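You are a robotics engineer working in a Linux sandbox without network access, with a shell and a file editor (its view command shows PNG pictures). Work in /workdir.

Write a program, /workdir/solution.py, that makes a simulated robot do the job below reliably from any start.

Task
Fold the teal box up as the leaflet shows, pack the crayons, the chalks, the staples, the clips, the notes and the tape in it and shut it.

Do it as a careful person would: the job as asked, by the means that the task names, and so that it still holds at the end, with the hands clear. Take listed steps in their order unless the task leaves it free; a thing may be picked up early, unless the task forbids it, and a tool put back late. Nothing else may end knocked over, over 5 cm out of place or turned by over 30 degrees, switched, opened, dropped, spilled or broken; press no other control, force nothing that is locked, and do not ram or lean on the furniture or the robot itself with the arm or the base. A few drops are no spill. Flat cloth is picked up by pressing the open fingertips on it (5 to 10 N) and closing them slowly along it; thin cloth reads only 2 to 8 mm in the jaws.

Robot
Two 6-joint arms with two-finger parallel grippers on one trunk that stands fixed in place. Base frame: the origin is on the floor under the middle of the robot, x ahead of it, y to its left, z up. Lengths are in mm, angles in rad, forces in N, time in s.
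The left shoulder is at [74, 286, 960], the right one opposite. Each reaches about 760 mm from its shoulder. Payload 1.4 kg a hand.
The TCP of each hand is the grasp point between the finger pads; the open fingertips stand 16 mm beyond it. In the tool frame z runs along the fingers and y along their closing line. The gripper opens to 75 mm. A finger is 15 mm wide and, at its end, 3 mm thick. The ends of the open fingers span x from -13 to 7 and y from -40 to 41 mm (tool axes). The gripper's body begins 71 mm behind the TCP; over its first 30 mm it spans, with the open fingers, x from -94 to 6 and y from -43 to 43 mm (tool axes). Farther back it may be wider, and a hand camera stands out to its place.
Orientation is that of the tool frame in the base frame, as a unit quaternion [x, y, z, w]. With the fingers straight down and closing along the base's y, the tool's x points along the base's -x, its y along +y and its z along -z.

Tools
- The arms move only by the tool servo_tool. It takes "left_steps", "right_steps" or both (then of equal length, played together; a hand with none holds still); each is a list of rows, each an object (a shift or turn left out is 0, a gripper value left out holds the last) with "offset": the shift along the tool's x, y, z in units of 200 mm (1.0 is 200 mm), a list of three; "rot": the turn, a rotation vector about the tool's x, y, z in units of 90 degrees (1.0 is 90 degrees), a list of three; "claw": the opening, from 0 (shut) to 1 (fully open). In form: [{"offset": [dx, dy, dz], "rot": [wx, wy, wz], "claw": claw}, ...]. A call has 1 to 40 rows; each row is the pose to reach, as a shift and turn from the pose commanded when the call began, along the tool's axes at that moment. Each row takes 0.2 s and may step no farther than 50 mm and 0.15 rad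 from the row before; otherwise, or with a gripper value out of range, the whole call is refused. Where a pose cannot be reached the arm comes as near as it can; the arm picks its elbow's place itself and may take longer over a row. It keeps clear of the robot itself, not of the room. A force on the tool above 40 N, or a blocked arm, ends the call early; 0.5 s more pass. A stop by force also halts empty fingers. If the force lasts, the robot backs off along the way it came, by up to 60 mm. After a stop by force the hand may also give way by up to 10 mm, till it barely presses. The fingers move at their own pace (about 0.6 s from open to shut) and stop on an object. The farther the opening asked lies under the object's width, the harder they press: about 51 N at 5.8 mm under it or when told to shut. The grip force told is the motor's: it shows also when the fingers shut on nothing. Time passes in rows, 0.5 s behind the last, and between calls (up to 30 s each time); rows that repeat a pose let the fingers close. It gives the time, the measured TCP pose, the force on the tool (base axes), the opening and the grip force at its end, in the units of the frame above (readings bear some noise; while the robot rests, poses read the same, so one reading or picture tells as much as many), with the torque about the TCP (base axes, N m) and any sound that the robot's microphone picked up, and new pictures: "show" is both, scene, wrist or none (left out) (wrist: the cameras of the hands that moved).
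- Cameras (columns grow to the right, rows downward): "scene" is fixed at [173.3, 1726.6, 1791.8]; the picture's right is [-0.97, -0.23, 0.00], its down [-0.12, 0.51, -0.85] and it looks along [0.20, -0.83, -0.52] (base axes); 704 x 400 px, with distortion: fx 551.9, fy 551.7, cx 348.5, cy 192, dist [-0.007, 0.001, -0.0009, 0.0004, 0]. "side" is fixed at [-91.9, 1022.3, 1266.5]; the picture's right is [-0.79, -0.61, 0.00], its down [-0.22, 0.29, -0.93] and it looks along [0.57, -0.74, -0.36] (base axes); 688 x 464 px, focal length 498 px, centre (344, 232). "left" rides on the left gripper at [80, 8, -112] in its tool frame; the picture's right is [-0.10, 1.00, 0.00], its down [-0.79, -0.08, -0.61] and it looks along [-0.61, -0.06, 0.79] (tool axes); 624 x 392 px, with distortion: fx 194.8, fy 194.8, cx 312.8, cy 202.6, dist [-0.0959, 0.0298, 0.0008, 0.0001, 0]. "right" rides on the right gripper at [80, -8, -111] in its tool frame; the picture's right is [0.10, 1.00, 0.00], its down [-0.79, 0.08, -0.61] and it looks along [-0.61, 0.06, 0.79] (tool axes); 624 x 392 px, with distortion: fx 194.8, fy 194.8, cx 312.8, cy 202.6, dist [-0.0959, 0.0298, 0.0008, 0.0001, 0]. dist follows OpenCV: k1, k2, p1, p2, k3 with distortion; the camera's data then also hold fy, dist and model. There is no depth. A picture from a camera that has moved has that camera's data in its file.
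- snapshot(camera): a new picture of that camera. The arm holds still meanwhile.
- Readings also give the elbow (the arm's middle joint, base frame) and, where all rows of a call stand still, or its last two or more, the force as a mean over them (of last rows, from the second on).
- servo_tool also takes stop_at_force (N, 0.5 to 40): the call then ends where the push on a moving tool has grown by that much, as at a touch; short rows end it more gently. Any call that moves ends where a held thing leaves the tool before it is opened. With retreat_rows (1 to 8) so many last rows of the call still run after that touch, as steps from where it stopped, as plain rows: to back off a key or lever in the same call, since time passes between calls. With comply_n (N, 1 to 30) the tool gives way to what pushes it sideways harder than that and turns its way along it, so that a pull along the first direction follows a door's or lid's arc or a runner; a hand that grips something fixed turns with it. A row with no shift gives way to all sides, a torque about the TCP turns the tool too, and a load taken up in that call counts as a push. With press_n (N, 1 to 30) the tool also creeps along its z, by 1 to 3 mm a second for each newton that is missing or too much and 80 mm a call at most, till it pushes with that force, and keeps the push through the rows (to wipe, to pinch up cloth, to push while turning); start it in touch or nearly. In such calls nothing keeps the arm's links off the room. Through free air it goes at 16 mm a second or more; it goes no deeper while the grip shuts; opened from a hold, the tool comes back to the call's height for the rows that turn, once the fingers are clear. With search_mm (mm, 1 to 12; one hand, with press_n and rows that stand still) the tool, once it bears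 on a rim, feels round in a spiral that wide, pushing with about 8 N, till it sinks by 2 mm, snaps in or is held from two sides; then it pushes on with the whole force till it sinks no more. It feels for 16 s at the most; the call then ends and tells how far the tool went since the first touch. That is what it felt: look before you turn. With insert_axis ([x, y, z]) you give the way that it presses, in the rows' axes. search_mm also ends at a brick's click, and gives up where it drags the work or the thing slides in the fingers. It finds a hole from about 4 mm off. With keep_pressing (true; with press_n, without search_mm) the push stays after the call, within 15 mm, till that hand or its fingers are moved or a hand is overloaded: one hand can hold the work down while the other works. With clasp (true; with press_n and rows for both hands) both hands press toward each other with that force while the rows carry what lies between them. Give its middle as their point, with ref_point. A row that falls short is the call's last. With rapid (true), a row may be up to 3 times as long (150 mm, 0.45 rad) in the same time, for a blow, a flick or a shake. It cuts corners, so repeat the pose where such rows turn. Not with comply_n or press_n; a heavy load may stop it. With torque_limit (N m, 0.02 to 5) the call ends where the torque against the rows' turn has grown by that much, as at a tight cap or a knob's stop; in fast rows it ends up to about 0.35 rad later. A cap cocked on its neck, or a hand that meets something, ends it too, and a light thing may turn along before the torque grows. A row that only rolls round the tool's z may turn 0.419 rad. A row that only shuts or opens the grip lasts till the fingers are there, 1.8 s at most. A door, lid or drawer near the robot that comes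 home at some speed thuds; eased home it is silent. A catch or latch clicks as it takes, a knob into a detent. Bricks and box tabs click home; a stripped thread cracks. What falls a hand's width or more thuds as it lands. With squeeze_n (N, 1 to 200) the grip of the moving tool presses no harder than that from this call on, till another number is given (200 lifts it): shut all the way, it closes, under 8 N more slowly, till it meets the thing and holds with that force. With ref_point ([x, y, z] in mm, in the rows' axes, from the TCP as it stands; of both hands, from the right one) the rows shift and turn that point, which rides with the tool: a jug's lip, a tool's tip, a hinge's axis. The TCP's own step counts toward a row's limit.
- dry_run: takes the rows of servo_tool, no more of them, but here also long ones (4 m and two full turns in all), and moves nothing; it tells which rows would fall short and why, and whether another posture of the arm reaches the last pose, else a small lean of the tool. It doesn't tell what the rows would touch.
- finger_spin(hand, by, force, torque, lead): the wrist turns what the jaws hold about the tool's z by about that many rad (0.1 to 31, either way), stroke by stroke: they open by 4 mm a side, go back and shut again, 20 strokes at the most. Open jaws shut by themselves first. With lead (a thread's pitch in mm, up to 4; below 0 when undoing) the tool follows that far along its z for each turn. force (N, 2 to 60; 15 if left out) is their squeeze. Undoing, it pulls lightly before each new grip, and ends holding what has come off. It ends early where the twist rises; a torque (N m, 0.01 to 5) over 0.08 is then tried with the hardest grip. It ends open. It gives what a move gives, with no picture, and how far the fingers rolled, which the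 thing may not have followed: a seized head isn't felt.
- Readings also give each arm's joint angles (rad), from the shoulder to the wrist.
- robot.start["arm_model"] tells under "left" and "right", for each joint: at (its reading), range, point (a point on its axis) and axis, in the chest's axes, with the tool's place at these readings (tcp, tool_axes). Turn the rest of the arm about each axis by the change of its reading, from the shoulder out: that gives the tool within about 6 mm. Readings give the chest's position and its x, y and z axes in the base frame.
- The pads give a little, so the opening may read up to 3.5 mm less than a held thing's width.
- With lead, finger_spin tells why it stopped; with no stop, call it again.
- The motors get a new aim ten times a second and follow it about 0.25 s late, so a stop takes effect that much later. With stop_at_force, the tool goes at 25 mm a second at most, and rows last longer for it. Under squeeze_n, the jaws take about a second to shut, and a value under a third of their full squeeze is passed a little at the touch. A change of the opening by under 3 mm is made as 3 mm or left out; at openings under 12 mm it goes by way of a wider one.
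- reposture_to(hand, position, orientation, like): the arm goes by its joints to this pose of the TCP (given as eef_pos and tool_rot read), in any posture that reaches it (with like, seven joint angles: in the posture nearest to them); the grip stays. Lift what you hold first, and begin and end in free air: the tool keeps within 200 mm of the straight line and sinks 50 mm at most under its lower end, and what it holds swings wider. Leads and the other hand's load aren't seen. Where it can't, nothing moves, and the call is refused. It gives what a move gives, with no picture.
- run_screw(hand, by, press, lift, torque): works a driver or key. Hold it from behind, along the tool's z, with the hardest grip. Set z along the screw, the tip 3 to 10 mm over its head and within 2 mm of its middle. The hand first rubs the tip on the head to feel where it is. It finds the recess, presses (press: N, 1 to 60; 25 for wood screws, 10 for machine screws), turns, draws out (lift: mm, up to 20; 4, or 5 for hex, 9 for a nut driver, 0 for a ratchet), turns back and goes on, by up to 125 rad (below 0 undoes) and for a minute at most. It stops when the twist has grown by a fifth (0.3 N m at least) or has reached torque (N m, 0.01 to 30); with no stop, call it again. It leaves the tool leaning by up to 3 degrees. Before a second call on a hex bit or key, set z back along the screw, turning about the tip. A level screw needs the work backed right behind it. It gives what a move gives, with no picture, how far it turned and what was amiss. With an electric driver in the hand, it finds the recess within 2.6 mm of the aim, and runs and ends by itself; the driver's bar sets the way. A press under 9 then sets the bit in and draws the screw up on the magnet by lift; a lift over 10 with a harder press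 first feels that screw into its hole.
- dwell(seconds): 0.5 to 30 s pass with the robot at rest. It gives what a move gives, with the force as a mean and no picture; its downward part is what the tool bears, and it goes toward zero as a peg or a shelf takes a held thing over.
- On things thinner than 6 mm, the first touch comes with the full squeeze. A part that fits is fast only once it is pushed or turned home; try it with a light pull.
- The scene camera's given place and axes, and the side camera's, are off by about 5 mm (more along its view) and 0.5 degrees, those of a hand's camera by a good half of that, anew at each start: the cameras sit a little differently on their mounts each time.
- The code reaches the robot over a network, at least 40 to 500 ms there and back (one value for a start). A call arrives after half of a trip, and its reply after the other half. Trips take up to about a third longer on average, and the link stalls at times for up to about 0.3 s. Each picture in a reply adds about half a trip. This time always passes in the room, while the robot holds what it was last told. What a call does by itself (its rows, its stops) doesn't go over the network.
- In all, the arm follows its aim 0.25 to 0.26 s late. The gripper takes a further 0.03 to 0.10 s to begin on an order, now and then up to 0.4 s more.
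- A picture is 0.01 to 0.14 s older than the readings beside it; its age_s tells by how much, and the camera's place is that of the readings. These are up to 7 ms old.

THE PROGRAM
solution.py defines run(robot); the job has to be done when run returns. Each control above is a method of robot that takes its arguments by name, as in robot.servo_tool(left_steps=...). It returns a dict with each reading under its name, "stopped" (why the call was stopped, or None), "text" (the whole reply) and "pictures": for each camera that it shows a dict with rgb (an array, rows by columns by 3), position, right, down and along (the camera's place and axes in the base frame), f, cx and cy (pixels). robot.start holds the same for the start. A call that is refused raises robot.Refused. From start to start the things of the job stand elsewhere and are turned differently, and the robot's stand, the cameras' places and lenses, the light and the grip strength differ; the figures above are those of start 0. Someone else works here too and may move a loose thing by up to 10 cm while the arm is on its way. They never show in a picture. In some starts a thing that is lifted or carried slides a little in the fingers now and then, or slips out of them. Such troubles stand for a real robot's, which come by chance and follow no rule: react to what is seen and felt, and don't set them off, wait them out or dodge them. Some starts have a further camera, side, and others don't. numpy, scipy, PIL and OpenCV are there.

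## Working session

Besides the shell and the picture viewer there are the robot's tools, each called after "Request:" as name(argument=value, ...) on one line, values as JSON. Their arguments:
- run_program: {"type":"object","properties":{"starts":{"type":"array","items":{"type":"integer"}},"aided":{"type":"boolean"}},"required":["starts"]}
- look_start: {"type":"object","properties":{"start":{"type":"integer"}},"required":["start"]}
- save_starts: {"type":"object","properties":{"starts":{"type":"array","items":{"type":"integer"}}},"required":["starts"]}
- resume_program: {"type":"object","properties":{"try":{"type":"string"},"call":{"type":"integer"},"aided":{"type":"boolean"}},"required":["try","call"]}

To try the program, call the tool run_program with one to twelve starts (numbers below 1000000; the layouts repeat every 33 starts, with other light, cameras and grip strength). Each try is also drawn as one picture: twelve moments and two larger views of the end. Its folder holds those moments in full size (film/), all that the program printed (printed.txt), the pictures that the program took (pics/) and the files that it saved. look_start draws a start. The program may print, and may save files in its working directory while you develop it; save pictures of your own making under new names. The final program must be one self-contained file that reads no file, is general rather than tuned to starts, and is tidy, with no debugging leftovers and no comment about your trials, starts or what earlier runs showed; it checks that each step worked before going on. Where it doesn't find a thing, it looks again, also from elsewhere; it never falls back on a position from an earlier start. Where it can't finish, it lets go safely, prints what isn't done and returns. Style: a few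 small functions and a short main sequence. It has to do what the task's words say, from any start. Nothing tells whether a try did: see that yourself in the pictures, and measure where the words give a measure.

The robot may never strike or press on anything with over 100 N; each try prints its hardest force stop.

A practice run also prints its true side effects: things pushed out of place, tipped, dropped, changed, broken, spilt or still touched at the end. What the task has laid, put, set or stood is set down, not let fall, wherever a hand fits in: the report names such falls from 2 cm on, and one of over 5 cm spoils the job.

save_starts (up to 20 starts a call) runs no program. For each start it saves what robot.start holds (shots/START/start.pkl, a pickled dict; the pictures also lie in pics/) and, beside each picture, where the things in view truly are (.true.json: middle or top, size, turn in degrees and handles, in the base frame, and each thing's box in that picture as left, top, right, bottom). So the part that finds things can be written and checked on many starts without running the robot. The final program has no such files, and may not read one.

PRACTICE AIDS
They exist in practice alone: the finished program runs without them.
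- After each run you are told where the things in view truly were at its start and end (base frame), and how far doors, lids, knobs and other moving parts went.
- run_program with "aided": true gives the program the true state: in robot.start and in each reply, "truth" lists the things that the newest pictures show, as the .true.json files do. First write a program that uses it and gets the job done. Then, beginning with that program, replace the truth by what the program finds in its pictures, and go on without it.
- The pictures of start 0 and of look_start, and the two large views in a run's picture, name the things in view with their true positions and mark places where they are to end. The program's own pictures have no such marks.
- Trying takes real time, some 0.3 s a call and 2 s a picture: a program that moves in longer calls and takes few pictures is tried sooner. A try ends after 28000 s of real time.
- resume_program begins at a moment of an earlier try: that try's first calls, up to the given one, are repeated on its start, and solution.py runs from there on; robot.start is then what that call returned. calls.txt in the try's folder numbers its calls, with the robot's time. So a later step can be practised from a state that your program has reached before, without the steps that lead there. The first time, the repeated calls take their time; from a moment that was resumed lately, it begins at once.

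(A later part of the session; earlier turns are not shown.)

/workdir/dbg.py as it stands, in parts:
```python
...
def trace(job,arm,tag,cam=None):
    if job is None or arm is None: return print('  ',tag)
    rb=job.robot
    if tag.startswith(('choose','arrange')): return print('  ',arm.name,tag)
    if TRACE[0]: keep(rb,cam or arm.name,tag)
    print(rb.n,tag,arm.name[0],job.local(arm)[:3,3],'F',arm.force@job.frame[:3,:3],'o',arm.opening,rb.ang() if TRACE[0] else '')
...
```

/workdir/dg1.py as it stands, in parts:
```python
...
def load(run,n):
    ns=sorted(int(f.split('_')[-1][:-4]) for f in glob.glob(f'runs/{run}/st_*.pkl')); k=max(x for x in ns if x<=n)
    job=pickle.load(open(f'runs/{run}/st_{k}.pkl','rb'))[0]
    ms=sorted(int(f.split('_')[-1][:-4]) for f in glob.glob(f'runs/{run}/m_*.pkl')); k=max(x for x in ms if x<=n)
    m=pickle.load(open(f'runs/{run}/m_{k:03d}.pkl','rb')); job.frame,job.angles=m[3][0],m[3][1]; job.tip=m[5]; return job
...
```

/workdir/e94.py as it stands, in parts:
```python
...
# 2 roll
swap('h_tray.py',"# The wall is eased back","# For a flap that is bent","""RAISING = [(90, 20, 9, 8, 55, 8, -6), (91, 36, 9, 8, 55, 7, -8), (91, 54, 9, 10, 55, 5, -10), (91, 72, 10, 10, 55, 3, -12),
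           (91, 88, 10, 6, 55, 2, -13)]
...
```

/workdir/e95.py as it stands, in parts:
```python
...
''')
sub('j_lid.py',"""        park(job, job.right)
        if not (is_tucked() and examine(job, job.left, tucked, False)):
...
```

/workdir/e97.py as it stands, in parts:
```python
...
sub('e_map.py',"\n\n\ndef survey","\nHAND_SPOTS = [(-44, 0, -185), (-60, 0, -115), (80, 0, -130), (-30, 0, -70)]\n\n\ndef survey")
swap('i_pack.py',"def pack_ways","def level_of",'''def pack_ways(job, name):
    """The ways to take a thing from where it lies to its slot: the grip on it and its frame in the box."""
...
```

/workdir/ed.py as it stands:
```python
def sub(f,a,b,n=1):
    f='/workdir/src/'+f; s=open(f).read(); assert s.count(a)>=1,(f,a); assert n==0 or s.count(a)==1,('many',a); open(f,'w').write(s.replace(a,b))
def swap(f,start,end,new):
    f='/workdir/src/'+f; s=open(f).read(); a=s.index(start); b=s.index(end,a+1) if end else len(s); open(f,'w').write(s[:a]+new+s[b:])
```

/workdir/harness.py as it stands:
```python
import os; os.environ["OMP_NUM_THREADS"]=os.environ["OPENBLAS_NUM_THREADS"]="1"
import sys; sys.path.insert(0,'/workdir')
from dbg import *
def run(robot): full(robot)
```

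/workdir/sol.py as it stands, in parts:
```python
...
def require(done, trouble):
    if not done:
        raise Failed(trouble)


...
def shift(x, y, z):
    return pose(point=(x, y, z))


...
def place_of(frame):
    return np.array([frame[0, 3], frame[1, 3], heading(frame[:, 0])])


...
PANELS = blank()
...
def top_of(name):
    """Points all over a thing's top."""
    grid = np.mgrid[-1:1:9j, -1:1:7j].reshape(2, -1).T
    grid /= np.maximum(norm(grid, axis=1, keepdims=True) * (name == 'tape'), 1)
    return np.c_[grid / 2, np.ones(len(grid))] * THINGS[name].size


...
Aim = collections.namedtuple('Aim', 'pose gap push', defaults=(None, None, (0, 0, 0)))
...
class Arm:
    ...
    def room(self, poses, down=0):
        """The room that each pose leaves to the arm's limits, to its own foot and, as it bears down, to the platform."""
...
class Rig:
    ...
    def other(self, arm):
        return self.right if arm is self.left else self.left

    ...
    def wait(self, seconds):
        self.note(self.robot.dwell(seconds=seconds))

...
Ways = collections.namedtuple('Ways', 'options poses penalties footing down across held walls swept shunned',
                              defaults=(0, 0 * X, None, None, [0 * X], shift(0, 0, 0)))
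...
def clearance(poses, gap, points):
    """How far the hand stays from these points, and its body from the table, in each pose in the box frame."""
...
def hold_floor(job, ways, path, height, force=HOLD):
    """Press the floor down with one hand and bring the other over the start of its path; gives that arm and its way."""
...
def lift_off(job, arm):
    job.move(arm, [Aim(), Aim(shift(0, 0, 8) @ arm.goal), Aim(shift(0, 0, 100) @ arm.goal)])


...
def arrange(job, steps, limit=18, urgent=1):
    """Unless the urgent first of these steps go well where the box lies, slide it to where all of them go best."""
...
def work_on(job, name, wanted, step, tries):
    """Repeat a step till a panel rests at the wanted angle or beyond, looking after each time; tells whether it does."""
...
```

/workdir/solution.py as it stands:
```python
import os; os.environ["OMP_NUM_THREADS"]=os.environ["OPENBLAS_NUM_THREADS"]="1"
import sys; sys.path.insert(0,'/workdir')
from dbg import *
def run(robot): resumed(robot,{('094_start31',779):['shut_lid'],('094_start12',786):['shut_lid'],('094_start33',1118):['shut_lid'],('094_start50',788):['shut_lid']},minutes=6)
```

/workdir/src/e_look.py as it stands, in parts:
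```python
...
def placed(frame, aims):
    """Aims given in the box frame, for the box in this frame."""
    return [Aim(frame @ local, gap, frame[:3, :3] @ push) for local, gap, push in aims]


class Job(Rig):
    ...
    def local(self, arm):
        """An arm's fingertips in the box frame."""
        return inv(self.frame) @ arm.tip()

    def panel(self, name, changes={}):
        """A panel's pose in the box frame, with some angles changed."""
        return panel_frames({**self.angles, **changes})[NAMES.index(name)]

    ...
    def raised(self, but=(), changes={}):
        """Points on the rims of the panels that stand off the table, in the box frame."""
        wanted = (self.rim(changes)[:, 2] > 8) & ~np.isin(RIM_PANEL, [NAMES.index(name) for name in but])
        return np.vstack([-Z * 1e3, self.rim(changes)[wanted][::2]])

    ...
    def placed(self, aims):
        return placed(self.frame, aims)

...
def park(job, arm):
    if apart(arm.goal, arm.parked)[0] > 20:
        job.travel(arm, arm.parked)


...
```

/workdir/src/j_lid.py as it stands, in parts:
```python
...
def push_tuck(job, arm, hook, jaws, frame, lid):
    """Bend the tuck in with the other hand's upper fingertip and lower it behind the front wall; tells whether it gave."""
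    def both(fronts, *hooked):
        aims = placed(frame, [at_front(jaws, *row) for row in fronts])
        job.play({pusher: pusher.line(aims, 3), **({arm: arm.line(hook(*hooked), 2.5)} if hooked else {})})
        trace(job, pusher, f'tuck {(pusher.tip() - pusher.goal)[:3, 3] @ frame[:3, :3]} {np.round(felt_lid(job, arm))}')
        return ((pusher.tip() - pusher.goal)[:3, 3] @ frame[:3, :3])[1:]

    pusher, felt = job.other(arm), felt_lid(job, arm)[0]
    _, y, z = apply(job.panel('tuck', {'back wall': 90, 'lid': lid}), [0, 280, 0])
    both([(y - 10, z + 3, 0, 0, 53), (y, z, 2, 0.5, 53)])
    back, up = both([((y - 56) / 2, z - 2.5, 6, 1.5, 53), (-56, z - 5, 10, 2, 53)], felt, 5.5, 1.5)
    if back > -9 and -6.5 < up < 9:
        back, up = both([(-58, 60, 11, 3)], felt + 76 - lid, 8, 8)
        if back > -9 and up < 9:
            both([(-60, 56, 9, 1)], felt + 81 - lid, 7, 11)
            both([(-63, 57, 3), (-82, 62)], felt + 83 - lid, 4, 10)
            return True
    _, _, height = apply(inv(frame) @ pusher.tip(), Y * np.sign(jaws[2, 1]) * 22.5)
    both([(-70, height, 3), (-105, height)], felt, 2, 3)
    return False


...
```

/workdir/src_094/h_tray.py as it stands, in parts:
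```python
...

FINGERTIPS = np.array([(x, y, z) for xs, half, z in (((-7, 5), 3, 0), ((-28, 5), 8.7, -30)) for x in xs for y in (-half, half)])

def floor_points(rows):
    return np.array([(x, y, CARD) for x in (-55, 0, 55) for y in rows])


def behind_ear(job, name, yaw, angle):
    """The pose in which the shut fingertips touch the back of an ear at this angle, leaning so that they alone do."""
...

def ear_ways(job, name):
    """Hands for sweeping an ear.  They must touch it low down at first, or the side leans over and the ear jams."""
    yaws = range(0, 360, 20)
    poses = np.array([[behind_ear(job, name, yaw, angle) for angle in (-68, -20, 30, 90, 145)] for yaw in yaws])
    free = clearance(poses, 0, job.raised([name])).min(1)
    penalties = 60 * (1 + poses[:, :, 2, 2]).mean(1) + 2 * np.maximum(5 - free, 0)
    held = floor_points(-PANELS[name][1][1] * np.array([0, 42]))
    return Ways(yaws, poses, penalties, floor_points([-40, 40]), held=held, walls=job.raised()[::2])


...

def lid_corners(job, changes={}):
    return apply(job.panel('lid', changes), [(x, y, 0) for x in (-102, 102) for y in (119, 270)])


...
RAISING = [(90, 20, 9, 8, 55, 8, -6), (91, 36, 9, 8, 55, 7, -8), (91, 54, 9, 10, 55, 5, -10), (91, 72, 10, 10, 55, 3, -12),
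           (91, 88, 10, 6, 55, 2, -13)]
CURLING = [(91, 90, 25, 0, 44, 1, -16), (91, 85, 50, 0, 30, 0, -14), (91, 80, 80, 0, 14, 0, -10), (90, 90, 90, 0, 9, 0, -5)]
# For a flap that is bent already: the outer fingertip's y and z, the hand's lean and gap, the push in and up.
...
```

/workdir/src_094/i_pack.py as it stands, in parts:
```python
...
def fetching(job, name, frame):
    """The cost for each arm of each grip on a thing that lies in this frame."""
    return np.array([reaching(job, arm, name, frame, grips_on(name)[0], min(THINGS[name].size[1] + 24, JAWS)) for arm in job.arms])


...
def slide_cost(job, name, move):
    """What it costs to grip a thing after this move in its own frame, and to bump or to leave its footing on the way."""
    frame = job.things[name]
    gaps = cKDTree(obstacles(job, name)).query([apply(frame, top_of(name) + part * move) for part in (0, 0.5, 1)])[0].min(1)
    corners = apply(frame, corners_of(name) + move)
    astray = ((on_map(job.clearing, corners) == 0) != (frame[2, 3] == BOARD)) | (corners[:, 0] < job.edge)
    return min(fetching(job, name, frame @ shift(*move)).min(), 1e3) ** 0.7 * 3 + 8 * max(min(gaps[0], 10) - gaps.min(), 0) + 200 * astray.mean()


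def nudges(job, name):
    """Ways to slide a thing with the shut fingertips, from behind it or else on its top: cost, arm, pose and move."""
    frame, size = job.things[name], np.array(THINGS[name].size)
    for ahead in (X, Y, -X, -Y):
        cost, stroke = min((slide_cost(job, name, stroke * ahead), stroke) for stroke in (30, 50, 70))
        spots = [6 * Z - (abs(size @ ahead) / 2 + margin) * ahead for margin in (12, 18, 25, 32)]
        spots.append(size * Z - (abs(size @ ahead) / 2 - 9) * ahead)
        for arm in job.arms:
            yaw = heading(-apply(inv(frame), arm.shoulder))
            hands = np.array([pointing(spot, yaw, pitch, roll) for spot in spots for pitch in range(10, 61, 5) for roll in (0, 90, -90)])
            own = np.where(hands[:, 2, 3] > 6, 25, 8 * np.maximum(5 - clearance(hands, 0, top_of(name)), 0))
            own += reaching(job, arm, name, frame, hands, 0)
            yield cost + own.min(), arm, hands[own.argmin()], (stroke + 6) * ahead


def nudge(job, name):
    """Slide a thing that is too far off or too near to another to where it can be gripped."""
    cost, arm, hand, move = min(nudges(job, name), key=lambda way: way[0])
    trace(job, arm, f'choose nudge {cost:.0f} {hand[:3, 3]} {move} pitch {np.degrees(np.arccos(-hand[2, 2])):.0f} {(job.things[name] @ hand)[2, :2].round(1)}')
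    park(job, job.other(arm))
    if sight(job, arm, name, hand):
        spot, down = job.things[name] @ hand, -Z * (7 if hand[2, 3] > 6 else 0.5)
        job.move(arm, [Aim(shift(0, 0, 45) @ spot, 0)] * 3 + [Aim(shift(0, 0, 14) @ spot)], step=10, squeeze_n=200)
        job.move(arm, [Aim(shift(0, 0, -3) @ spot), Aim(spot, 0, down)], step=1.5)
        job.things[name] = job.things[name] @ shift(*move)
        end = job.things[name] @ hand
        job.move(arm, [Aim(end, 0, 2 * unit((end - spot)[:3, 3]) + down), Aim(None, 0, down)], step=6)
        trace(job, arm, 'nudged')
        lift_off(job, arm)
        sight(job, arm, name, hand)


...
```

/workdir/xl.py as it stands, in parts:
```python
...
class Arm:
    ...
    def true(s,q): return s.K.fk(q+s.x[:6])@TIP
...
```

```bash
cd /workdir; ls runs/094_start42/pics | grep -E '^(99[0-9]|10[0-2][0-9])_.*png' | tr '\n' ' '; python3 - <<'E'
import cv2,numpy as np,glob
fs=['runs/094_start42/k_996_left.jpg','runs/094_start42/k_1007_left.jpg','runs/094_start42/k_1018_left.jpg']+sorted(glob.glob('runs/094_start42/pics/102[01]_left.png'))[:1]+['runs/094_start63/k_899_right.jpg','runs/094_start63/k_913_right.jpg','runs/094_start63/k_924_right.jpg']+sorted(glob.glob('runs/094_start63/pics/92[5-9]_right.png'))[:1]
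ims=[cv2.imread(f) for f in fs]; print(fs)
while len(ims)%3: ims.append(ims[0]*0)
cv2.imwrite('v/a.png',np.vstack([np.hstack(ims[i:i+3]) for i in range(0,len(ims),3)]))
E
python3 - <<'E'
import json,glob,numpy as np
for s in range(33):
    T={}
    for f in glob.glob(f'/workdir/shots/{s}/pics/*.true.json'):
        d=json.load(open(f)); d=d if isinstance(d,list) else d.get('things',d)
        for t in d: T[t['name']]=t
    out=[]
    for k,t in T.items():
        if any(n in k for n in ('crayon','chalk','staple','clip','note','tape')) and 'centre' in t:
            c=np.array(t['centre'][:2]); r=min(np.hypot(*(c-[60,y])) for y in (300,-300)); out.append((round(r),k[:7]))
    print(s,sorted(out)[::-1][:4])
E
```

```text
1000_right.png 1003_right.png 1007_right.png 1011_right.png 1014_right.png 1017_right.png 1021_right.png 1025_right.png 1028_right.png 993_right.png 997_right.png ['runs/094_start42/k_996_left.jpg', 'runs/094_start42/k_1007_left.jpg', 'runs/094_start42/k_1018_left.jpg', 'runs/094_start63/k_899_right.jpg', 'runs/094_start63/k_913_right.jpg', 'runs/094_start63/k_924_right.jpg', 'runs/094_start63/pics/927_right.png']
0 [(493, 'tape'), (431, 'notes'), (427, 'clips'), (372, 'chalks')]
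1 [(584, 'tape'), (581, 'notes'), (516, 'clips'), (497, 'staples')]
2 [(529, 'chalks'), (527, 'tape'), (520, 'clips'), (420, 'crayons')]
3 [(593, 'crayons'), (586, 'notes'), (583, 'staples'), (486, 'chalks')]
4 [(456, 'crayons'), (414, 'staples'), (388, 'notes'), (369, 'chalks')]
5 [(594, 'notes'), (533, 'tape'), (528, 'staples'), (469, 'crayons')]
6 [(474, 'crayons'), (461, 'chalks'), (389, 'staples'), (373, 'clips')]
7 [(469, 'chalks'), (407, 'clips'), (405, 'crayons'), (357, 'tape')]
8 [(489, 'tape'), (468, 'notes'), (405, 'clips'), (381, 'staples')]
9 [(691, 'notes'), (678, 'staples'), (670, 'crayons'), (592, 'tape')]
10 [(482, 'notes'), (431, 'staples'), (403, 'tape'), (394, 'crayons')]
11 [(551, 'notes'), (532, 'staples'), (527, 'crayons'), (447, 'tape')]
12 [(515, 'chalks'), (469, 'clips'), (436, 'tape'), (431, 'crayons')]
13 [(515, 'crayons'), (473, 'chalks'), (438, 'staples'), (389, 'clips')]
14 [(375, 'notes'), (343, 'staples'), (333, 'crayons'), (282, 'tape')]
15 [(589, 'tape'), (546, 'clips'), (514, 'chalks'), (501, 'notes')]
16 [(466, 'notes'), (410, 'staples'), (395, 'tape'), (367, 'crayons')]
17 [(531, 'crayons'), (524, 'chalks'), (444, 'staples'), (436, 'clips')]
18 [(621, 'crayons'), (581, 'staples'), (552, 'notes'), (530, 'chalks')]
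19 [(434, 'chalks'), (388, 'clips'), (360, 'tape'), (351, 'crayons')]
20 [(522, 'tape'), (487, 'notes'), (444, 'clips'), (402, 'staples')]
21 [(568, 'chalks'), (535, 'clips'), (515, 'tape'), (472, 'crayons')]
22 [(527, 'notes'), (508, 'tape'), (443, 'staples'), (421, 'clips')]
23 [(508, 'notes'), (482, 'staples'), (473, 'crayons'), (407, 'tape')]
24 [(648, 'chalks'), (601, 'clips'), (565, 'tape'), (562, 'crayons')]
25 [(634, 'chalks'), (582, 'clips'), (554, 'crayons'), (540, 'tape')]
26 [(494, 'chalks'), (437, 'clips'), (405, 'crayons'), (392, 'tape')]
27 [(490, 'chalks'), (477, 'crayons'), (404, 'clips'), (389, 'staples')]
28 [(650, 'chalks'), (586, 'crayons'), (584, 'clips'), (525, 'tape')]
29 [(573, 'chalks'), (546, 'clips'), (532, 'tape'), (473, 'crayons')]
30 [(705, 'crayons'), (648, 'chalks'), (635, 'staples'), (571, 'clips')]
31 [(526, 'crayons'), (483, 'staples'), (453, 'notes'), (439, 'chalks')]
32 [(559, 'notes'), (514, 'staples'), (480, 'crayons'), (474, 'tape')]
```

View /workdir/v/a.png

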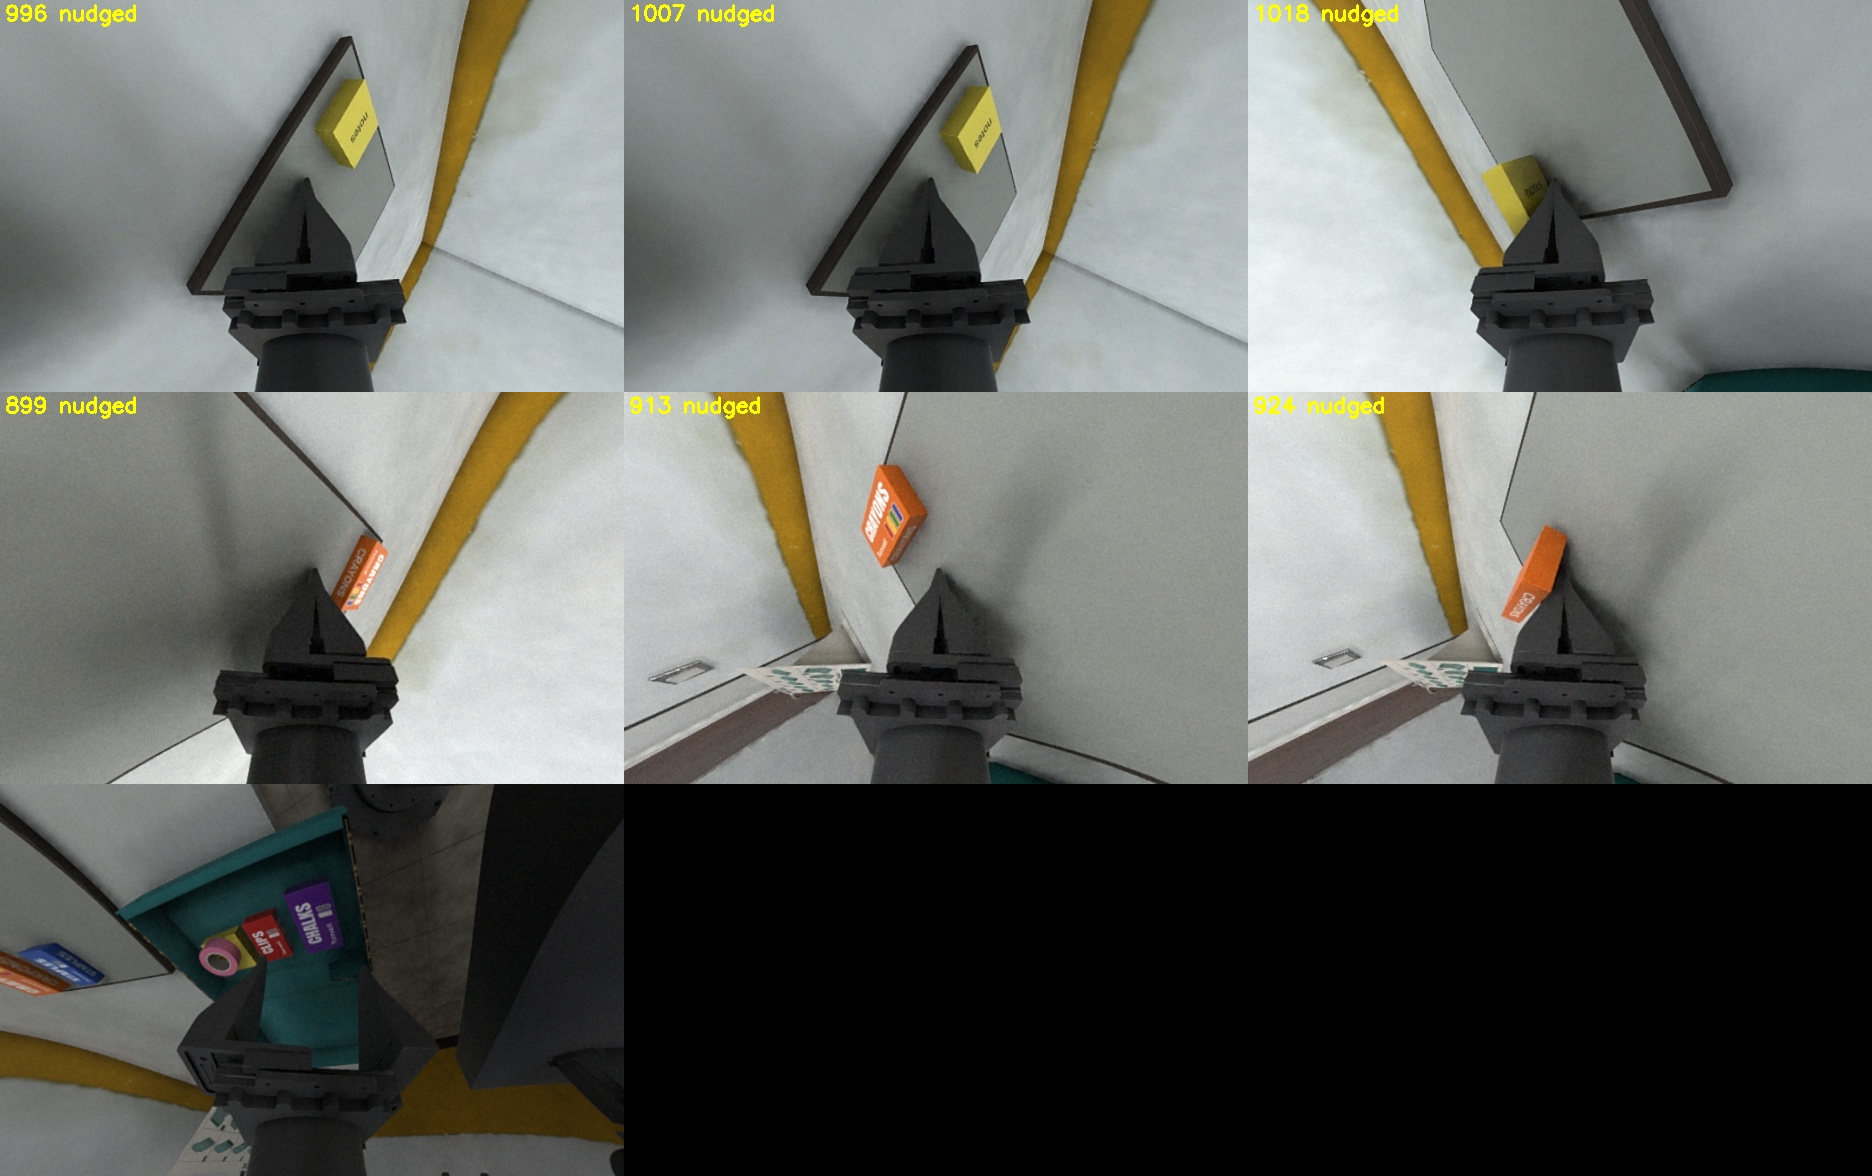

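```bash
cd /workdir; cp -r src src_095; cat > /tmp/e1.py <<'E'
from ed import *
# ears
swap('h_tray.py','def ear_ways','def lid_corners','''def beside(job, name, yaw, distance):
    """The pose with the shut fingertips at this distance outside the side that bears an ear."""
    spot, (side, outward) = behind_ear(job, name, yaw, 0), PANELS[name][:2]
    return shift(*distance * PANELS[side][1] - 70 * outward + (33 - spot[2, 3]) * Z) @ spot


def ear_ways(job, name):
    """Hands for sweeping an ear.  They must touch it low down at first, or the side leans over and the ear jams."""
    yaws = range(0, 360, 20)
    poses = np.array([[behind_ear(job, name, yaw, angle) for angle in (-68, -20, 30, 90, SWEPT)] + [beside(job, name, yaw, 15)]
                      for yaw in yaws])
    free = clearance(poses[:, :-1], 0, job.raised([name])).min(1)
    penalties = 60 * (1 + poses[:, :, 2, 2]).mean(1) + 2 * np.maximum(5 - free, 0)
    held = floor_points(-PANELS[name][1][1] * np.array([0, 42]))
    return Ways(yaws, poses, penalties, floor_points([-40, 40]), held=held, walls=job.raised()[::2])


def right_side(job, arm, name, yaw):
    """Push the side that bears an ear upright again; one that leans outward would let the wall jam the ear."""
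    side, outside = PANELS[name][0], beside(job, name, yaw, 18)
    job.move(arm, job.aims([shift(*18 * PANELS[side][1]) @ behind_ear(job, name, yaw, 0), outside]))
    job.move(arm, job.placed([Aim(beside(job, name, yaw, 0), 0, -4 * PANELS[side][1])] * 3), step=5)
    trace(job, arm, 'side')
    job.move(arm, job.aims([outside]), step=10)
    job.angles[side] = 91


def fold_ear(job, name):
    """Sweep an ear in with the shut fingertips, while the other hand holds the floor."""
    def sweep(yaw):
        start = job.angles[name]
        return [Aim(behind_ear(job, name, yaw, angle), 0, job.panel(name, {name: angle})[:3, 2] * np.clip((angle - start) / 10, 0, 2.2))
                for angle in np.linspace(start - 24, SWEPT, 18)]

    def step():
        arrange(job, [ear_ways(job, name)], 25)
        arm, yaw = hold_floor(job, ear_ways(job, name), sweep, 70)
        aims = job.placed(sweep(yaw))
        job.move(arm, aims + aims[-1:] * 2, step=15)
        job.wait(3)
        trace(job, arm, f'ear {yaw} {job.local(arm)[:3, 2].round(1)} {job.local(arm)[:3, 0].round(1)}')
        job.move(arm, job.aims([behind_ear(job, name, yaw, angle) for angle in range(130, 49, -20)]))
        if 'front' in name:
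            right_side(job, arm, name, yaw)
        job.move(arm, [Aim(shift(0, 0, 70) @ arm.goal)])
        park(job, arm)
        lift_off(job, job.other(arm))

    work_on(job, name, 78, step, 2)
    require(work_on(job, name, 66, step, 3), f'the {name} would not fold')


''')
sub('h_tray.py',"FINGERTIPS = np","SWEPT = 157                                                  # how far an ear is bent, so as to rest clear of the rising wall\nFINGERTIPS = np")
sub('h_tray.py',"(91, 88, 10, 6, 55, 2, -13)]","(91, 88, 10, 6, 45, 2, -13)]")
sub('h_tray.py',"(91, 90, 25, 0, 44, 1, -16)","(91, 90, 25, 0, 42, 1, -16)")
# nudge
sub('i_pack.py',"from behind it or else on its top: cost","from behind it: cost")
sub('i_pack.py',"""        spots.append(size * Z - (abs(size @ ahead) / 2 - 9) * ahead)
""","")
sub('i_pack.py',"own = np.where(hands[:, 2, 3] > 6, 25, 8 * np.maximum(5 - clearance(hands, 0, top_of(name)), 0))","own = np.interp(clearance(hands, 0, top_of(name)), (-8, 0, 5), (60, 30, 0))")
sub('i_pack.py',"spot, down = job.things[name] @ hand, -Z * (7 if hand[2, 3] > 6 else 0.5)","spot, down = job.things[name] @ hand, -0.7 * Z")
sub('i_pack.py',"range(10, 61, 5) for roll in (0, 90, -90)","range(10, 66, 5) for roll in (0, 90, -90)")
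sub('j_lid.py',"-6.5 < up < 9","-8 < up < 9")
E
PYTHONPATH=. python3 /tmp/e1.py; python3 mk.py; cat t_nudge.py; cat > t_nudge2.py <<'E'
import os; os.environ["OMP_NUM_THREADS"]=os.environ["OPENBLAS_NUM_THREADS"]="1"
from dbg import *
for run,n,name in (('094_start63',892,'crayons'),('094_start63',818,'chalks'),('094_start42',988,'notes'),('094_start42',816,'crayons'),('094_start42',915,'staples')):
    job,_,T=pickle.load(open(f'runs/{run}/st_{n}.pkl','rb'))
    print(run,n,name,place_of(job.things[name]))
    for cost,arm,hand,move in sorted(nudges(job,name),key=lambda w:w[0])[:3]:
        print('  ',round(cost),arm.name,hand[:3,3],move,'pitch',np.degrees(np.arccos(-hand[2,2])).round(),'room',arm.room((job.things[name]@hand)[None]).round(2)*100,'clear',clearance(hand[None],0,top_of(name)))
E
python3 t_nudge2.py
```

```text
from mockall import *
for n in map(int,sys.argv[1:]):
    m,job=prep(n); out=[]; t0=time.process_time()
    while job.things:
        name=min(job.things,key=lambda k:fetching(job,k,job.things[k]).min())
        for i in range(5):
            c=fetching(job,name,job.things[name]).min()
            if c<=AWKWARD: break
            cost,arm,hand,move=min(nudges(job,name),key=lambda w:w[0]); P=job.things[name]@hand
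            out.append(f'\n    {name} c{c:.0f} d{norm((P[:3,3]-arm.shoulder)[:2]):.0f} {arm.name[0]} {"PRESS" if hand[2,3]>6 else "hook"} cost {cost:.0f} slide {slide_cost(job,name,move*(1-6/norm(move))):.0f} room {arm.room(P[None])[0]:.2f} pitch {np.degrees(np.arccos(-hand[2,2])):.0f} x{P[2,0]:.1f} {move} radial {unit((arm.shoulder-P[:3,3])[:2])@unit((job.things[name][:3,:3]@move)[:2]):.1f}')
            job.things[name]=job.things[name]@shift(*move*(1-6/norm(move)))
        else: out.append('FAIL')
        del job.things[name]
    print(n,f'{time.process_time()-t0:.0f}s',*out,flush=True)
094_start63 892 crayons [706.8 -50.4  80.1]
   370 right [  0. -36.   6.] [ 0. 76.  0.] pitch 55.0 room [24.] clear [-3.9]
   380 right [ 0. 49.  6.] [ -0. -36.  -0.] pitch 35.0 room [43.] clear [14.9]
   382 left [ 0. 49.  6.] [ -0. -36.  -0.] pitch 45.0 room [37.] clear [18.5]
094_start63 818 chalks [ 659.3 -175.4   68.8]
   10 right [  0. -47.   6.] [ 0. 76.  0.] pitch 35.0 room [37.] clear [5.8]
   182 right [62.5  0.   6. ] [-76.  -0.  -0.] pitch 35.0 room [38.] clear [7.7]
   280 right [-55.5   0.    6. ] [36.  0.  0.] pitch 20.0 room [44.] clear [10.]
094_start42 988 notes [681.   18.9  13.1]
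   48 left [57.  0.  6.] [-76.  -0.  -0.] pitch 55.0 room [13.] clear [0.7]
   70 right [37.  0.  6.] [-76.  -0.  -0.] pitch 55.0 room [9.] clear [-4.2]
   275 left [ 0. 43.  6.] [ -0. -76.  -0.] pitch 35.0 room [38.] clear [5.6]
094_start42 816 crayons [ 714.9 -153.3    7.7]
   61 right [55.5  0.   6. ] [-56.  -0.  -0.] pitch 55.0 room [18.] clear [-3.4]
   207 right [ 0. 36.  6.] [ -0. -36.  -0.] pitch 40.0 room [28.] clear [5.]
   246 right [  0. -36.   6.] [ 0. 36.  0.] pitch 40.0 room [37.] clear [6.8]
094_start42 915 staples [700.1 -70.    6.5]
   60 right [43.  0.  6.] [-76.  -0.  -0.] pitch 55.0 room [27.] clear [-3.9]
   204 right [ 0. 29.  6.] [ -0. -76.  -0.] pitch 45.0 room [34.] clear [1.4]
   217 left [ 0. 29.  6.] [ -0. -76.  -0.] pitch 50.0 room [10.] clear [2.]
```

```bash
cd /workdir; cat > /tmp/e2.py <<'E'
from ed import *
sub('i_pack.py',"for margin in (12, 18, 25, 32)","for margin in (14, 19, 25, 32)")
sub('i_pack.py',"""    return min(fetching(job, name, frame @ shift(*move)).min(), 1e3) ** 0.7 * 3 + 8 * max(min(gaps[0], 10) - gaps.min(), 0) + 200 * astray.mean()""",
"""    far = max(min(norm((corners.mean(0) - arm.shoulder)[:2]) for arm in job.arms) - 540, 0)
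    grip = min(fetching(job, name, frame @ shift(*move)).min(), 1e3) ** 0.7 * 3
    return grip + far + 8 * max(min(gaps[0], 10) - gaps.min(), 0) + 200 * astray.mean()""")
E
PYTHONPATH=. python3 /tmp/e2.py; python3 mk.py; export OMP_NUM_THREADS=1 OPENBLAS_NUM_THREADS=1; nproc; python3 t_nudge2.py & (python3 t_nudge.py 9 30 24 28 25 18 2>&1 | tail -40) & (timeout 400 python3 mockall.py 1 2>&1 | tail -12); wait
```

```text
1
094_start63 892 crayons [706.8 -50.4  80.1]
   466 right [  0. -43.   6.] [ 0. 76.  0.] pitch 55.0 room [15.] clear [-3.4]
   504 left [62.5  0.   6. ] [-76.  -0.  -0.] pitch 55.0 room [37.] clear [6.6]
   520 right [62.5  0.   6. ] [-76.  -0.  -0.] pitch 55.0 room [10.] clear [3.6]
094_start63 818 chalks [ 659.3 -175.4   68.8]
   24 right [  0. -47.   6.] [ 0. 76.  0.] pitch 35.0 room [37.] clear [5.8]
   219 right [62.5  0.   6. ] [-76.  -0.  -0.] pitch 35.0 room [38.] clear [7.7]
   367 left [51.5  0.   6. ] [-76.  -0.  -0.] pitch 65.0 room [11.] clear [-3.5]
094_start42 988 notes [681.   18.9  13.1]
   135 left [57.  0.  6.] [-76.  -0.  -0.] pitch 55.0 room [13.] clear [0.7]
   181 right [39.  0.  6.] [-76.  -0.  -0.] pitch 55.0 room [6.] clear [-4.2]
   395 right [  0. -57.   6.] [ 0. 76.  0.] pitch 45.0 room [32.] clear [23.1]
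094_start42 816 crayons [ 714.9 -153.3    7.7]
   124 right [51.5  0.   6. ] [-76.  -0.  -0.] pitch 55.0 room [24.] clear [-4.4]
   339 right [ 0. 56.  6.] [ -0. -36.  -0.] pitch 40.0 room [34.] clear [3.2]
   380 right [  0. -38.   6.] [ 0. 36.  0.] pitch 40.0 room [36.] clear [8.8]
094_start42 915 staples [700.1 -70.    6.5]
   133 right [45.  0.  6.] [-76.  -0.  -0.] pitch 55.0 room [24.] clear [-3.9]
   323 right [ 0. 31.  6.] [ -0. -76.  -0.] pitch 45.0 room [33.] clear [2.9]
   343 left [ 0. 31.  6.] [ -0. -76.  -0.] pitch 50.0 room [11.] clear [3.9]
9 2s 
    crayons c361 d721 r hook cost 120 slide 67 room 0.27 pitch 55 x-0.0 [76.  0.  0.] radial 1.0 
    staples c523 d723 r hook cost 127 slide 76 room 0.26 pitch 55 x-0.0 [76.  0.  0.] radial 1.0 
    notes c918 d723 l hook cost 154 slide 101 room 0.27 pitch 55 x-0.0 [76.  0.  0.] radial 0.8
30 2s 
    staples c614 d668 r hook cost 56 slide 50 room 0.39 pitch 40 x-0.0 [ -0. -76.  -0.] radial 0.8 
    chalks c1290 d697 r hook cost 158 slide 147 room 0.21 pitch 45 x-0.0 [ -0. -76.  -0.] radial 0.9 
    chalks c150 d628 r hook cost 7 slide 5 room 0.44 pitch 30 x-0.0 [ -0. -76.  -0.] radial 0.9 
    crayons c2022 d737 r hook cost 541 slide 455 room 0.06 pitch 55 x-0.0 [ -0. -76.  -0.] radial 0.8 
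    crayons c881 d694 r hook cost 76 slide 69 room 0.24 pitch 45 x-0.0 [ -0. -76.  -0.] radial 0.8
24 1s 
    chalks c403 d680 r hook cost 81 slide 77 room 0.42 pitch 45 x-0.0 [ -0. -76.  -0.] radial 0.6
28 1s 
    crayons c107 d629 r hook cost 7 slide 5 room 0.43 pitch 30 x-0.0 [ -0. -76.  -0.] radial 0.9 
    chalks c857 d692 r hook cost 76 slide 70 room 0.26 pitch 45 x-0.0 [ -0. -76.  -0.] radial 0.8
25 1s 
    chalks c281 d690 r hook cost 55 slide 49 room 0.29 pitch 45 x0.0 [-76.  -0.  -0.] radial 0.8
18 0s
1 e250 [431. 255. -61.] | l5 l5 l5 >356,285,-106=0x@7 l0 l0 l0 | >331,345,164=14x@11 L12(9) >431,285,119=13x@14 L11(6) >381,435,-1=0,582x@18 l0 | >331,345,164=29,0x@21 L29(15) l0 | >331,255,-91=12x@27 L12(7) >331,255,14=25x@32 L25(16) >281,285,-76=0,1,63x@36 l0 l0 l0 l1 l1 l1 >431,255,14=0x@42 l0 l0 >406,255,-16=34x@48 l34 | >331,195,-16=25,3,4,29,21,7,37x@53 l3 l4 l7 l21 r29 l37 | L25(24) rows 4249
```

```bash
cd /workdir; cp harness.py solution.py; rm -rf src_096; cp -r src src_096
```

```text
(no output)
```

Request:
run_program(starts=[75,96,59,14,6,10,11,13,16,18,19,21], aided=true)

```text
start 75: the program ran to its end; ended at 1637 s after 702 calls; force stops 0; side effects: none; picture: runs/096_start75/film.png
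truly, at the start (base frame, mm): teal box middle [516.0, 316.0, 741.0], turned 43.0 degrees; crayons middle [716.0, -165.0, 761.0], turned -170.0 degrees; teal box inside top [515.0, 317.0, 743.0], turned 43.0 degrees; chalks middle [607.0, -184.0, 761.0], turned -170.0 degrees; staples middle [701.0, -79.0, 760.0], turned -170.0 degrees; clips middle [592.0, -97.0, 761.0], turned -170.0 degrees; notes middle [686.0, 8.0, 761.0], turned -170.0 degrees; tape middle [577.0, -11.0, 761.0], turned -170.0 degrees; teal box left side middle [422.0, 227.0, 741.0], turned to 0.0 degrees (shut 90.0, open 0.0); teal box left back ear middle [356.0, 297.0, 741.0], turned to 0.0 degrees (shut 90.0, open 0.0); teal box left front ear middle [490.0, 155.0, 741.0], turned to -0.0 degrees (shut 90.0, open 0.0); teal box left lid wing middle [298.0, 373.0, 741.0], turned to 0.0 degrees (shut 90.0, open 0.0); teal box back wall middle [450.0, 386.0, 741.0], turned to -0.0 degrees (shut 90.0, open 0.0); teal box front wall middle [583.0, 246.0, 741.0], turned to -0.0 degrees (shut 90.0, open 0.0); teal box wall top middle [600.0, 227.0, 741.0], turned to -0.0 degrees (shut 90.0, open 0.0); yellow t-shirt middle [502.0, -696.0, 766.0], its own corners (two of the hem, then the upper outer ends) [[520.0, -704.0, 741.0], [486.0, -645.0, 741.0], [464.0, -609.0, 745.0], [568.0, -769.0, 741.0]], the middle of its top edge [502.0, -581.0, 741.0], 24% lying open
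truly, at the end (base frame, mm): teal box middle [421.0, 190.0, 741.0], turned 142.0 degrees; crayons middle [716.0, -165.0, 761.0], turned -170.0 degrees; teal box inside top [420.0, 188.0, 743.0], turned 142.0 degrees; chalks middle [607.0, -184.0, 761.0], turned -170.0 degrees; staples middle [701.0, -79.0, 760.0], turned -170.0 degrees; clips middle [592.0, -97.0, 761.0], turned -170.0 degrees; notes middle [686.0, 8.0, 761.0], turned -170.0 degrees; tape middle [577.0, -11.0, 761.0], turned -170.0 degrees; teal box right side middle [338.0, 255.0, 764.0], turned to 91.9 degrees (shut 90.0, open 0.0); teal box right front ear middle [404.0, 293.0, 763.0], turned to 89.7 degrees (shut 90.0, open 0.0); teal box right back ear middle [269.0, 196.0, 765.0], turned to -44.2 degrees (shut 90.0, open 0.0); teal box inner wall middle [473.0, 255.0, 794.0], turned to 73.2 degrees (shut 90.0, open 0.0); teal box wall top middle [484.0, 270.0, 781.0], turned to 25.7 degrees (shut 90.0, open 0.0); teal box front wall middle [475.0, 259.0, 759.0], turned to 52.3 degrees (shut 90.0, open 0.0); yellow t-shirt middle [502.0, -696.0, 766.0], its own corners (two of the hem, then the upper outer ends) [[520.0, -704.0, 741.0], [486.0, -645.0, 741.0], [464.0, -609.0, 745.0], [568.0, -769.0, 741.0]], the middle of its top edge [502.0, -581.0, 741.0], 24% lying open; teal box right lid wing middle [210.0, 113.0, 742.0], turned to 0.3 degrees (shut 90.0, open 0.0)
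truly, parts that move: teal box left side turns from 90 (shut) to 0 (open) degrees: 0 at the start, 0 to 162.5 on the way, 91.2 at the end; teal box left back ear turns from 90 (shut) to 0 (open) degrees: 0 at the start, -78.8 to 0.4 on the way, -44.7 at the end; teal box left front ear turns from 90 (shut) to 0 (open) degrees: -0 at the start, -78.8 to 162.9 on the way, 89.3 at the end; teal box left lid wing turns from 90 (shut) to 0 (open) degrees: 0 at the start, 0 to 0.7 on the way, 0.5 at the end; teal box back wall turns from 90 (shut) to 0 (open) degrees: -0 at the start, -1.1 to 1.2 on the way, 0 at the end; teal box front wall turns from 90 (shut) to 0 (open) degrees: -0 at the start, -1.8 to 90.8 on the way, 52.3 at the end; teal box wall top turns from 90 (shut) to 0 (open) degrees: -0 at the start, -0.1 to 72.1 on the way, 25.7 at the end; teal box right side turns from 90 (shut) to 0 (open) degrees: 0 at the start, 0 to 162.3 on the way, 91.9 at the end
get_beari:46 fold_side:246 fold_fron:368 1540s stops 7 BAD 1
#### 697 recover

start 96: the program ran to its end; ended at 2242 s after 969 calls; force stops 1, the hardest at 40 N; side effects: none; picture: runs/096_start96/film.png
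truly, at the start (base frame, mm): teal box middle [443.0, 255.0, 741.0], turned -104.0 degrees; crayons middle [723.0, -59.0, 761.0], turned -105.0 degrees; teal box inside top [445.0, 254.0, 743.0], turned -104.0 degrees; chalks middle [694.0, -165.0, 761.0], turned -105.0 degrees; staples middle [638.0, -36.0, 760.0], turned -105.0 degrees; clips middle [609.0, -142.0, 761.0], turned -105.0 degrees; notes middle [553.0, -13.0, 761.0], turned -105.0 degrees; tape middle [524.0, -119.0, 761.0], turned -105.0 degrees; teal box right front ear middle [315.0, 154.0, 741.0], turned to -0.0 degrees (shut 90.0, open 0.0); teal box right side middle [411.0, 130.0, 741.0], turned to 0.0 degrees (shut 90.0, open 0.0); yellow t-shirt middle [452.0, -746.0, 766.0], its own corners (two of the hem, then the upper outer ends) [[470.0, -754.0, 741.0], [436.0, -695.0, 741.0], [414.0, -659.0, 745.0], [518.0, -819.0, 741.0]], the middle of its top edge [452.0, -631.0, 741.0], 24% lying open; teal box inner wall middle [300.0, 291.0, 741.0], turned to -0.0 degrees (shut 90.0, open 0.0); teal box wall top middle [324.0, 285.0, 741.0], turned to -0.0 degrees (shut 90.0, open 0.0); teal box front wall middle [349.0, 279.0, 741.0], turned to -0.0 degrees (shut 90.0, open 0.0); teal box right back ear middle [505.0, 106.0, 741.0], turned to 0.0 degrees (shut 90.0, open 0.0); teal box back wall middle [537.0, 231.0, 741.0], turned to -0.0 degrees (shut 90.0, open 0.0)
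truly, at the end (base frame, mm): teal box middle [364.0, 44.0, 741.0], turned -7.0 degrees; crayons middle [305.0, 62.0, 770.0], turned -98.0 degrees; teal box inside top [364.0, 45.0, 743.0], turned -7.0 degrees; chalks middle [305.0, 60.0, 752.0], turned -98.0 degrees; staples middle [364.0, 53.0, 769.0], turned -97.0 degrees; clips middle [363.0, 58.0, 752.0], turned -97.0 degrees; notes middle [422.0, 50.0, 752.0], turned -97.0 degrees; tape middle [424.0, 51.0, 770.0], turned 8.0 degrees; yellow t-shirt middle [452.0, -746.0, 766.0], its own corners (two of the hem, then the upper outer ends) [[470.0, -754.0, 741.0], [436.0, -695.0, 741.0], [414.0, -659.0, 745.0], [518.0, -819.0, 741.0]], the middle of its top edge [452.0, -631.0, 741.0], 24% lying open; teal box left back ear middle [293.0, 124.0, 764.0], turned to 90.8 degrees (shut 90.0, open 0.0)
truly, parts that move: teal box right front ear turns from 90 (shut) to 0 (open) degrees: -0 at the start, -78.8 to 164.6 on the way, 89.6 at the end; teal box right side turns from 90 (shut) to 0 (open) degrees: 0 at the start, 0 to 162.9 on the way, 90.4 at the end; teal box inner wall turns from 90 (shut) to 0 (open) degrees: -0 at the start, -0.1 to 110.5 on the way, 97 at the end; teal box wall top turns from 90 (shut) to 0 (open) degrees: -0 at the start, -0.1 to 85.5 on the way, 82 at the end; teal box front wall turns from 90 (shut) to 0 (open) degrees: -0 at the start, -0 to 90.8 on the way, 89.4 at the end; teal box right back ear turns from 90 (shut) to 0 (open) degrees: 0 at the start, -78.8 to 169.4 on the way, 90.9 at the end; teal box back wall turns from 90 (shut) to 0 (open) degrees: -0 at the start, -1.9 to 91 on the way, 87.5 at the end; teal box left side turns from 90 (shut) to 0 (open) degrees: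 0 at the start, 0 to 162.6 on the way, 90.7 at the end
get_beari:46 fold_side:200 fold_fron:302 lock_wall:418 fold_back:712 pack_all:909 shut_lid:968 1948s stops 2 BAD 3
The box is folded, packed and shut.

start 59: the program ran to its end; ended at 1921 s after 1000 calls; force stops 0; side effects: none; picture: runs/096_start59/film.png
truly, at the start (base frame, mm): teal box middle [360.0, 302.0, 741.0], turned -96.0 degrees; crayons middle [345.0, 12.0, 761.0], turned -7.0 degrees; teal box inside top [362.0, 302.0, 743.0], turned -96.0 degrees; chalks middle [454.0, -2.0, 761.0], turned -7.0 degrees; staples middle [334.0, -75.0, 760.0], turned -7.0 degrees; clips middle [443.0, -89.0, 761.0], turned -7.0 degrees; notes middle [323.0, -163.0, 761.0], turned -7.0 degrees; tape middle [432.0, -177.0, 761.0], turned -7.0 degrees; order board middle [388.0, -82.0, 746.0], turned -7.0 degrees; teal box right front ear middle [249.0, 183.0, 741.0], turned to -0.0 degrees (shut 90.0, open 0.0); teal box right side middle [348.0, 173.0, 741.0], turned to 0.0 degrees (shut 90.0, open 0.0); teal box front wall middle [264.0, 311.0, 741.0], turned to -0.0 degrees (shut 90.0, open 0.0); teal box wall top middle [238.0, 314.0, 741.0], turned to -0.0 degrees (shut 90.0, open 0.0); teal box inner wall middle [213.0, 316.0, 741.0], turned to -0.0 degrees (shut 90.0, open 0.0); teal box right back ear middle [443.0, 164.0, 741.0], turned to 0.0 degrees (shut 90.0, open 0.0); teal box back wall middle [456.0, 293.0, 741.0], turned to -0.0 degrees (shut 90.0, open 0.0)
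truly, at the end (base frame, mm): teal box middle [395.0, 252.0, 741.0], turned 11.0 degrees; crayons middle [334.0, 249.0, 752.0], turned -78.0 degrees; teal box inside top [395.0, 253.0, 743.0], turned 11.0 degrees; chalks middle [332.0, 253.0, 770.0], turned -79.0 degrees; staples middle [390.0, 266.0, 769.0], turned -78.0 degrees; clips middle [390.0, 272.0, 752.0], turned -76.0 degrees; notes middle [449.0, 284.0, 752.0], turned 11.0 degrees; tape middle [447.0, 294.0, 770.0], turned -26.0 degrees; teal box left back ear middle [302.0, 305.0, 764.0], turned to 89.4 degrees (shut 90.0, open 0.0); teal box back wall middle [380.0, 325.0, 764.0], turned to 87.1 degrees (shut 90.0, open 0.0); teal box left lid wing middle [298.0, 236.0, 773.0], turned to 102.6 degrees (shut 90.0, open 0.0); teal box left side middle [291.0, 231.0, 764.0], turned to 90.9 degrees (shut 90.0, open 0.0); teal box lid middle [394.0, 259.0, 789.0], turned to 90.8 degrees (shut 90.0, open 0.0); yellow t-shirt middle [403.0, -696.0, 766.0], its own corners (two of the hem, then the upper outer ends) [[420.0, -704.0, 741.0], [386.0, -645.0, 741.0], [364.0, -609.0, 745.0], [469.0, -769.0, 741.0]], the middle of its top edge [402.0, -581.0, 741.0], 24% lying open; teal box right back ear middle [461.0, 337.0, 764.0], turned to 89.4 degrees (shut 90.0, open 0.0); teal box left front ear middle [333.0, 167.0, 764.0], turned to 89.6 degrees (shut 90.0, open 0.0)
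truly, parts that move: teal box right front ear turns from 90 (shut) to 0 (open) degrees: -0 at the start, -61.9 to 161.6 on the way, 89.6 at the end; teal box right side turns from 90 (shut) to 0 (open) degrees: 0 at the start, 0 to 157.2 on the way, 90.4 at the end; teal box front wall turns from 90 (shut) to 0 (open) degrees: -0 at the start, -0 to 90.8 on the way, 89.3 at the end; teal box wall top turns from 90 (shut) to 0 (open) degrees: -0 at the start, -0 to 98.3 on the way, 87.7 at the end; teal box inner wall turns from 90 (shut) to 0 (open) degrees: -0 at the start, -0 to 108.3 on the way, 91.4 at the end; teal box right back ear turns from 90 (shut) to 0 (open) degrees: 0 at the start, -62.4 to 168.5 on the way, 89.4 at the end; teal box back wall turns from 90 (shut) to 0 (open) degrees: -0 at the start, -1.1 to 90.9 on the way, 87.1 at the end; teal box left side turns from 90 (shut) to 0 (open) degrees: 0 at the start, 0 to 161.9 on the way, 90.9 at the end
get_beari:46 fold_side:166 fold_fron:281 lock_wall:334 fold_back:628 pack_all:872 shut_lid:999 1819s stops 1 BAD 0
The box is folded, packed and shut.

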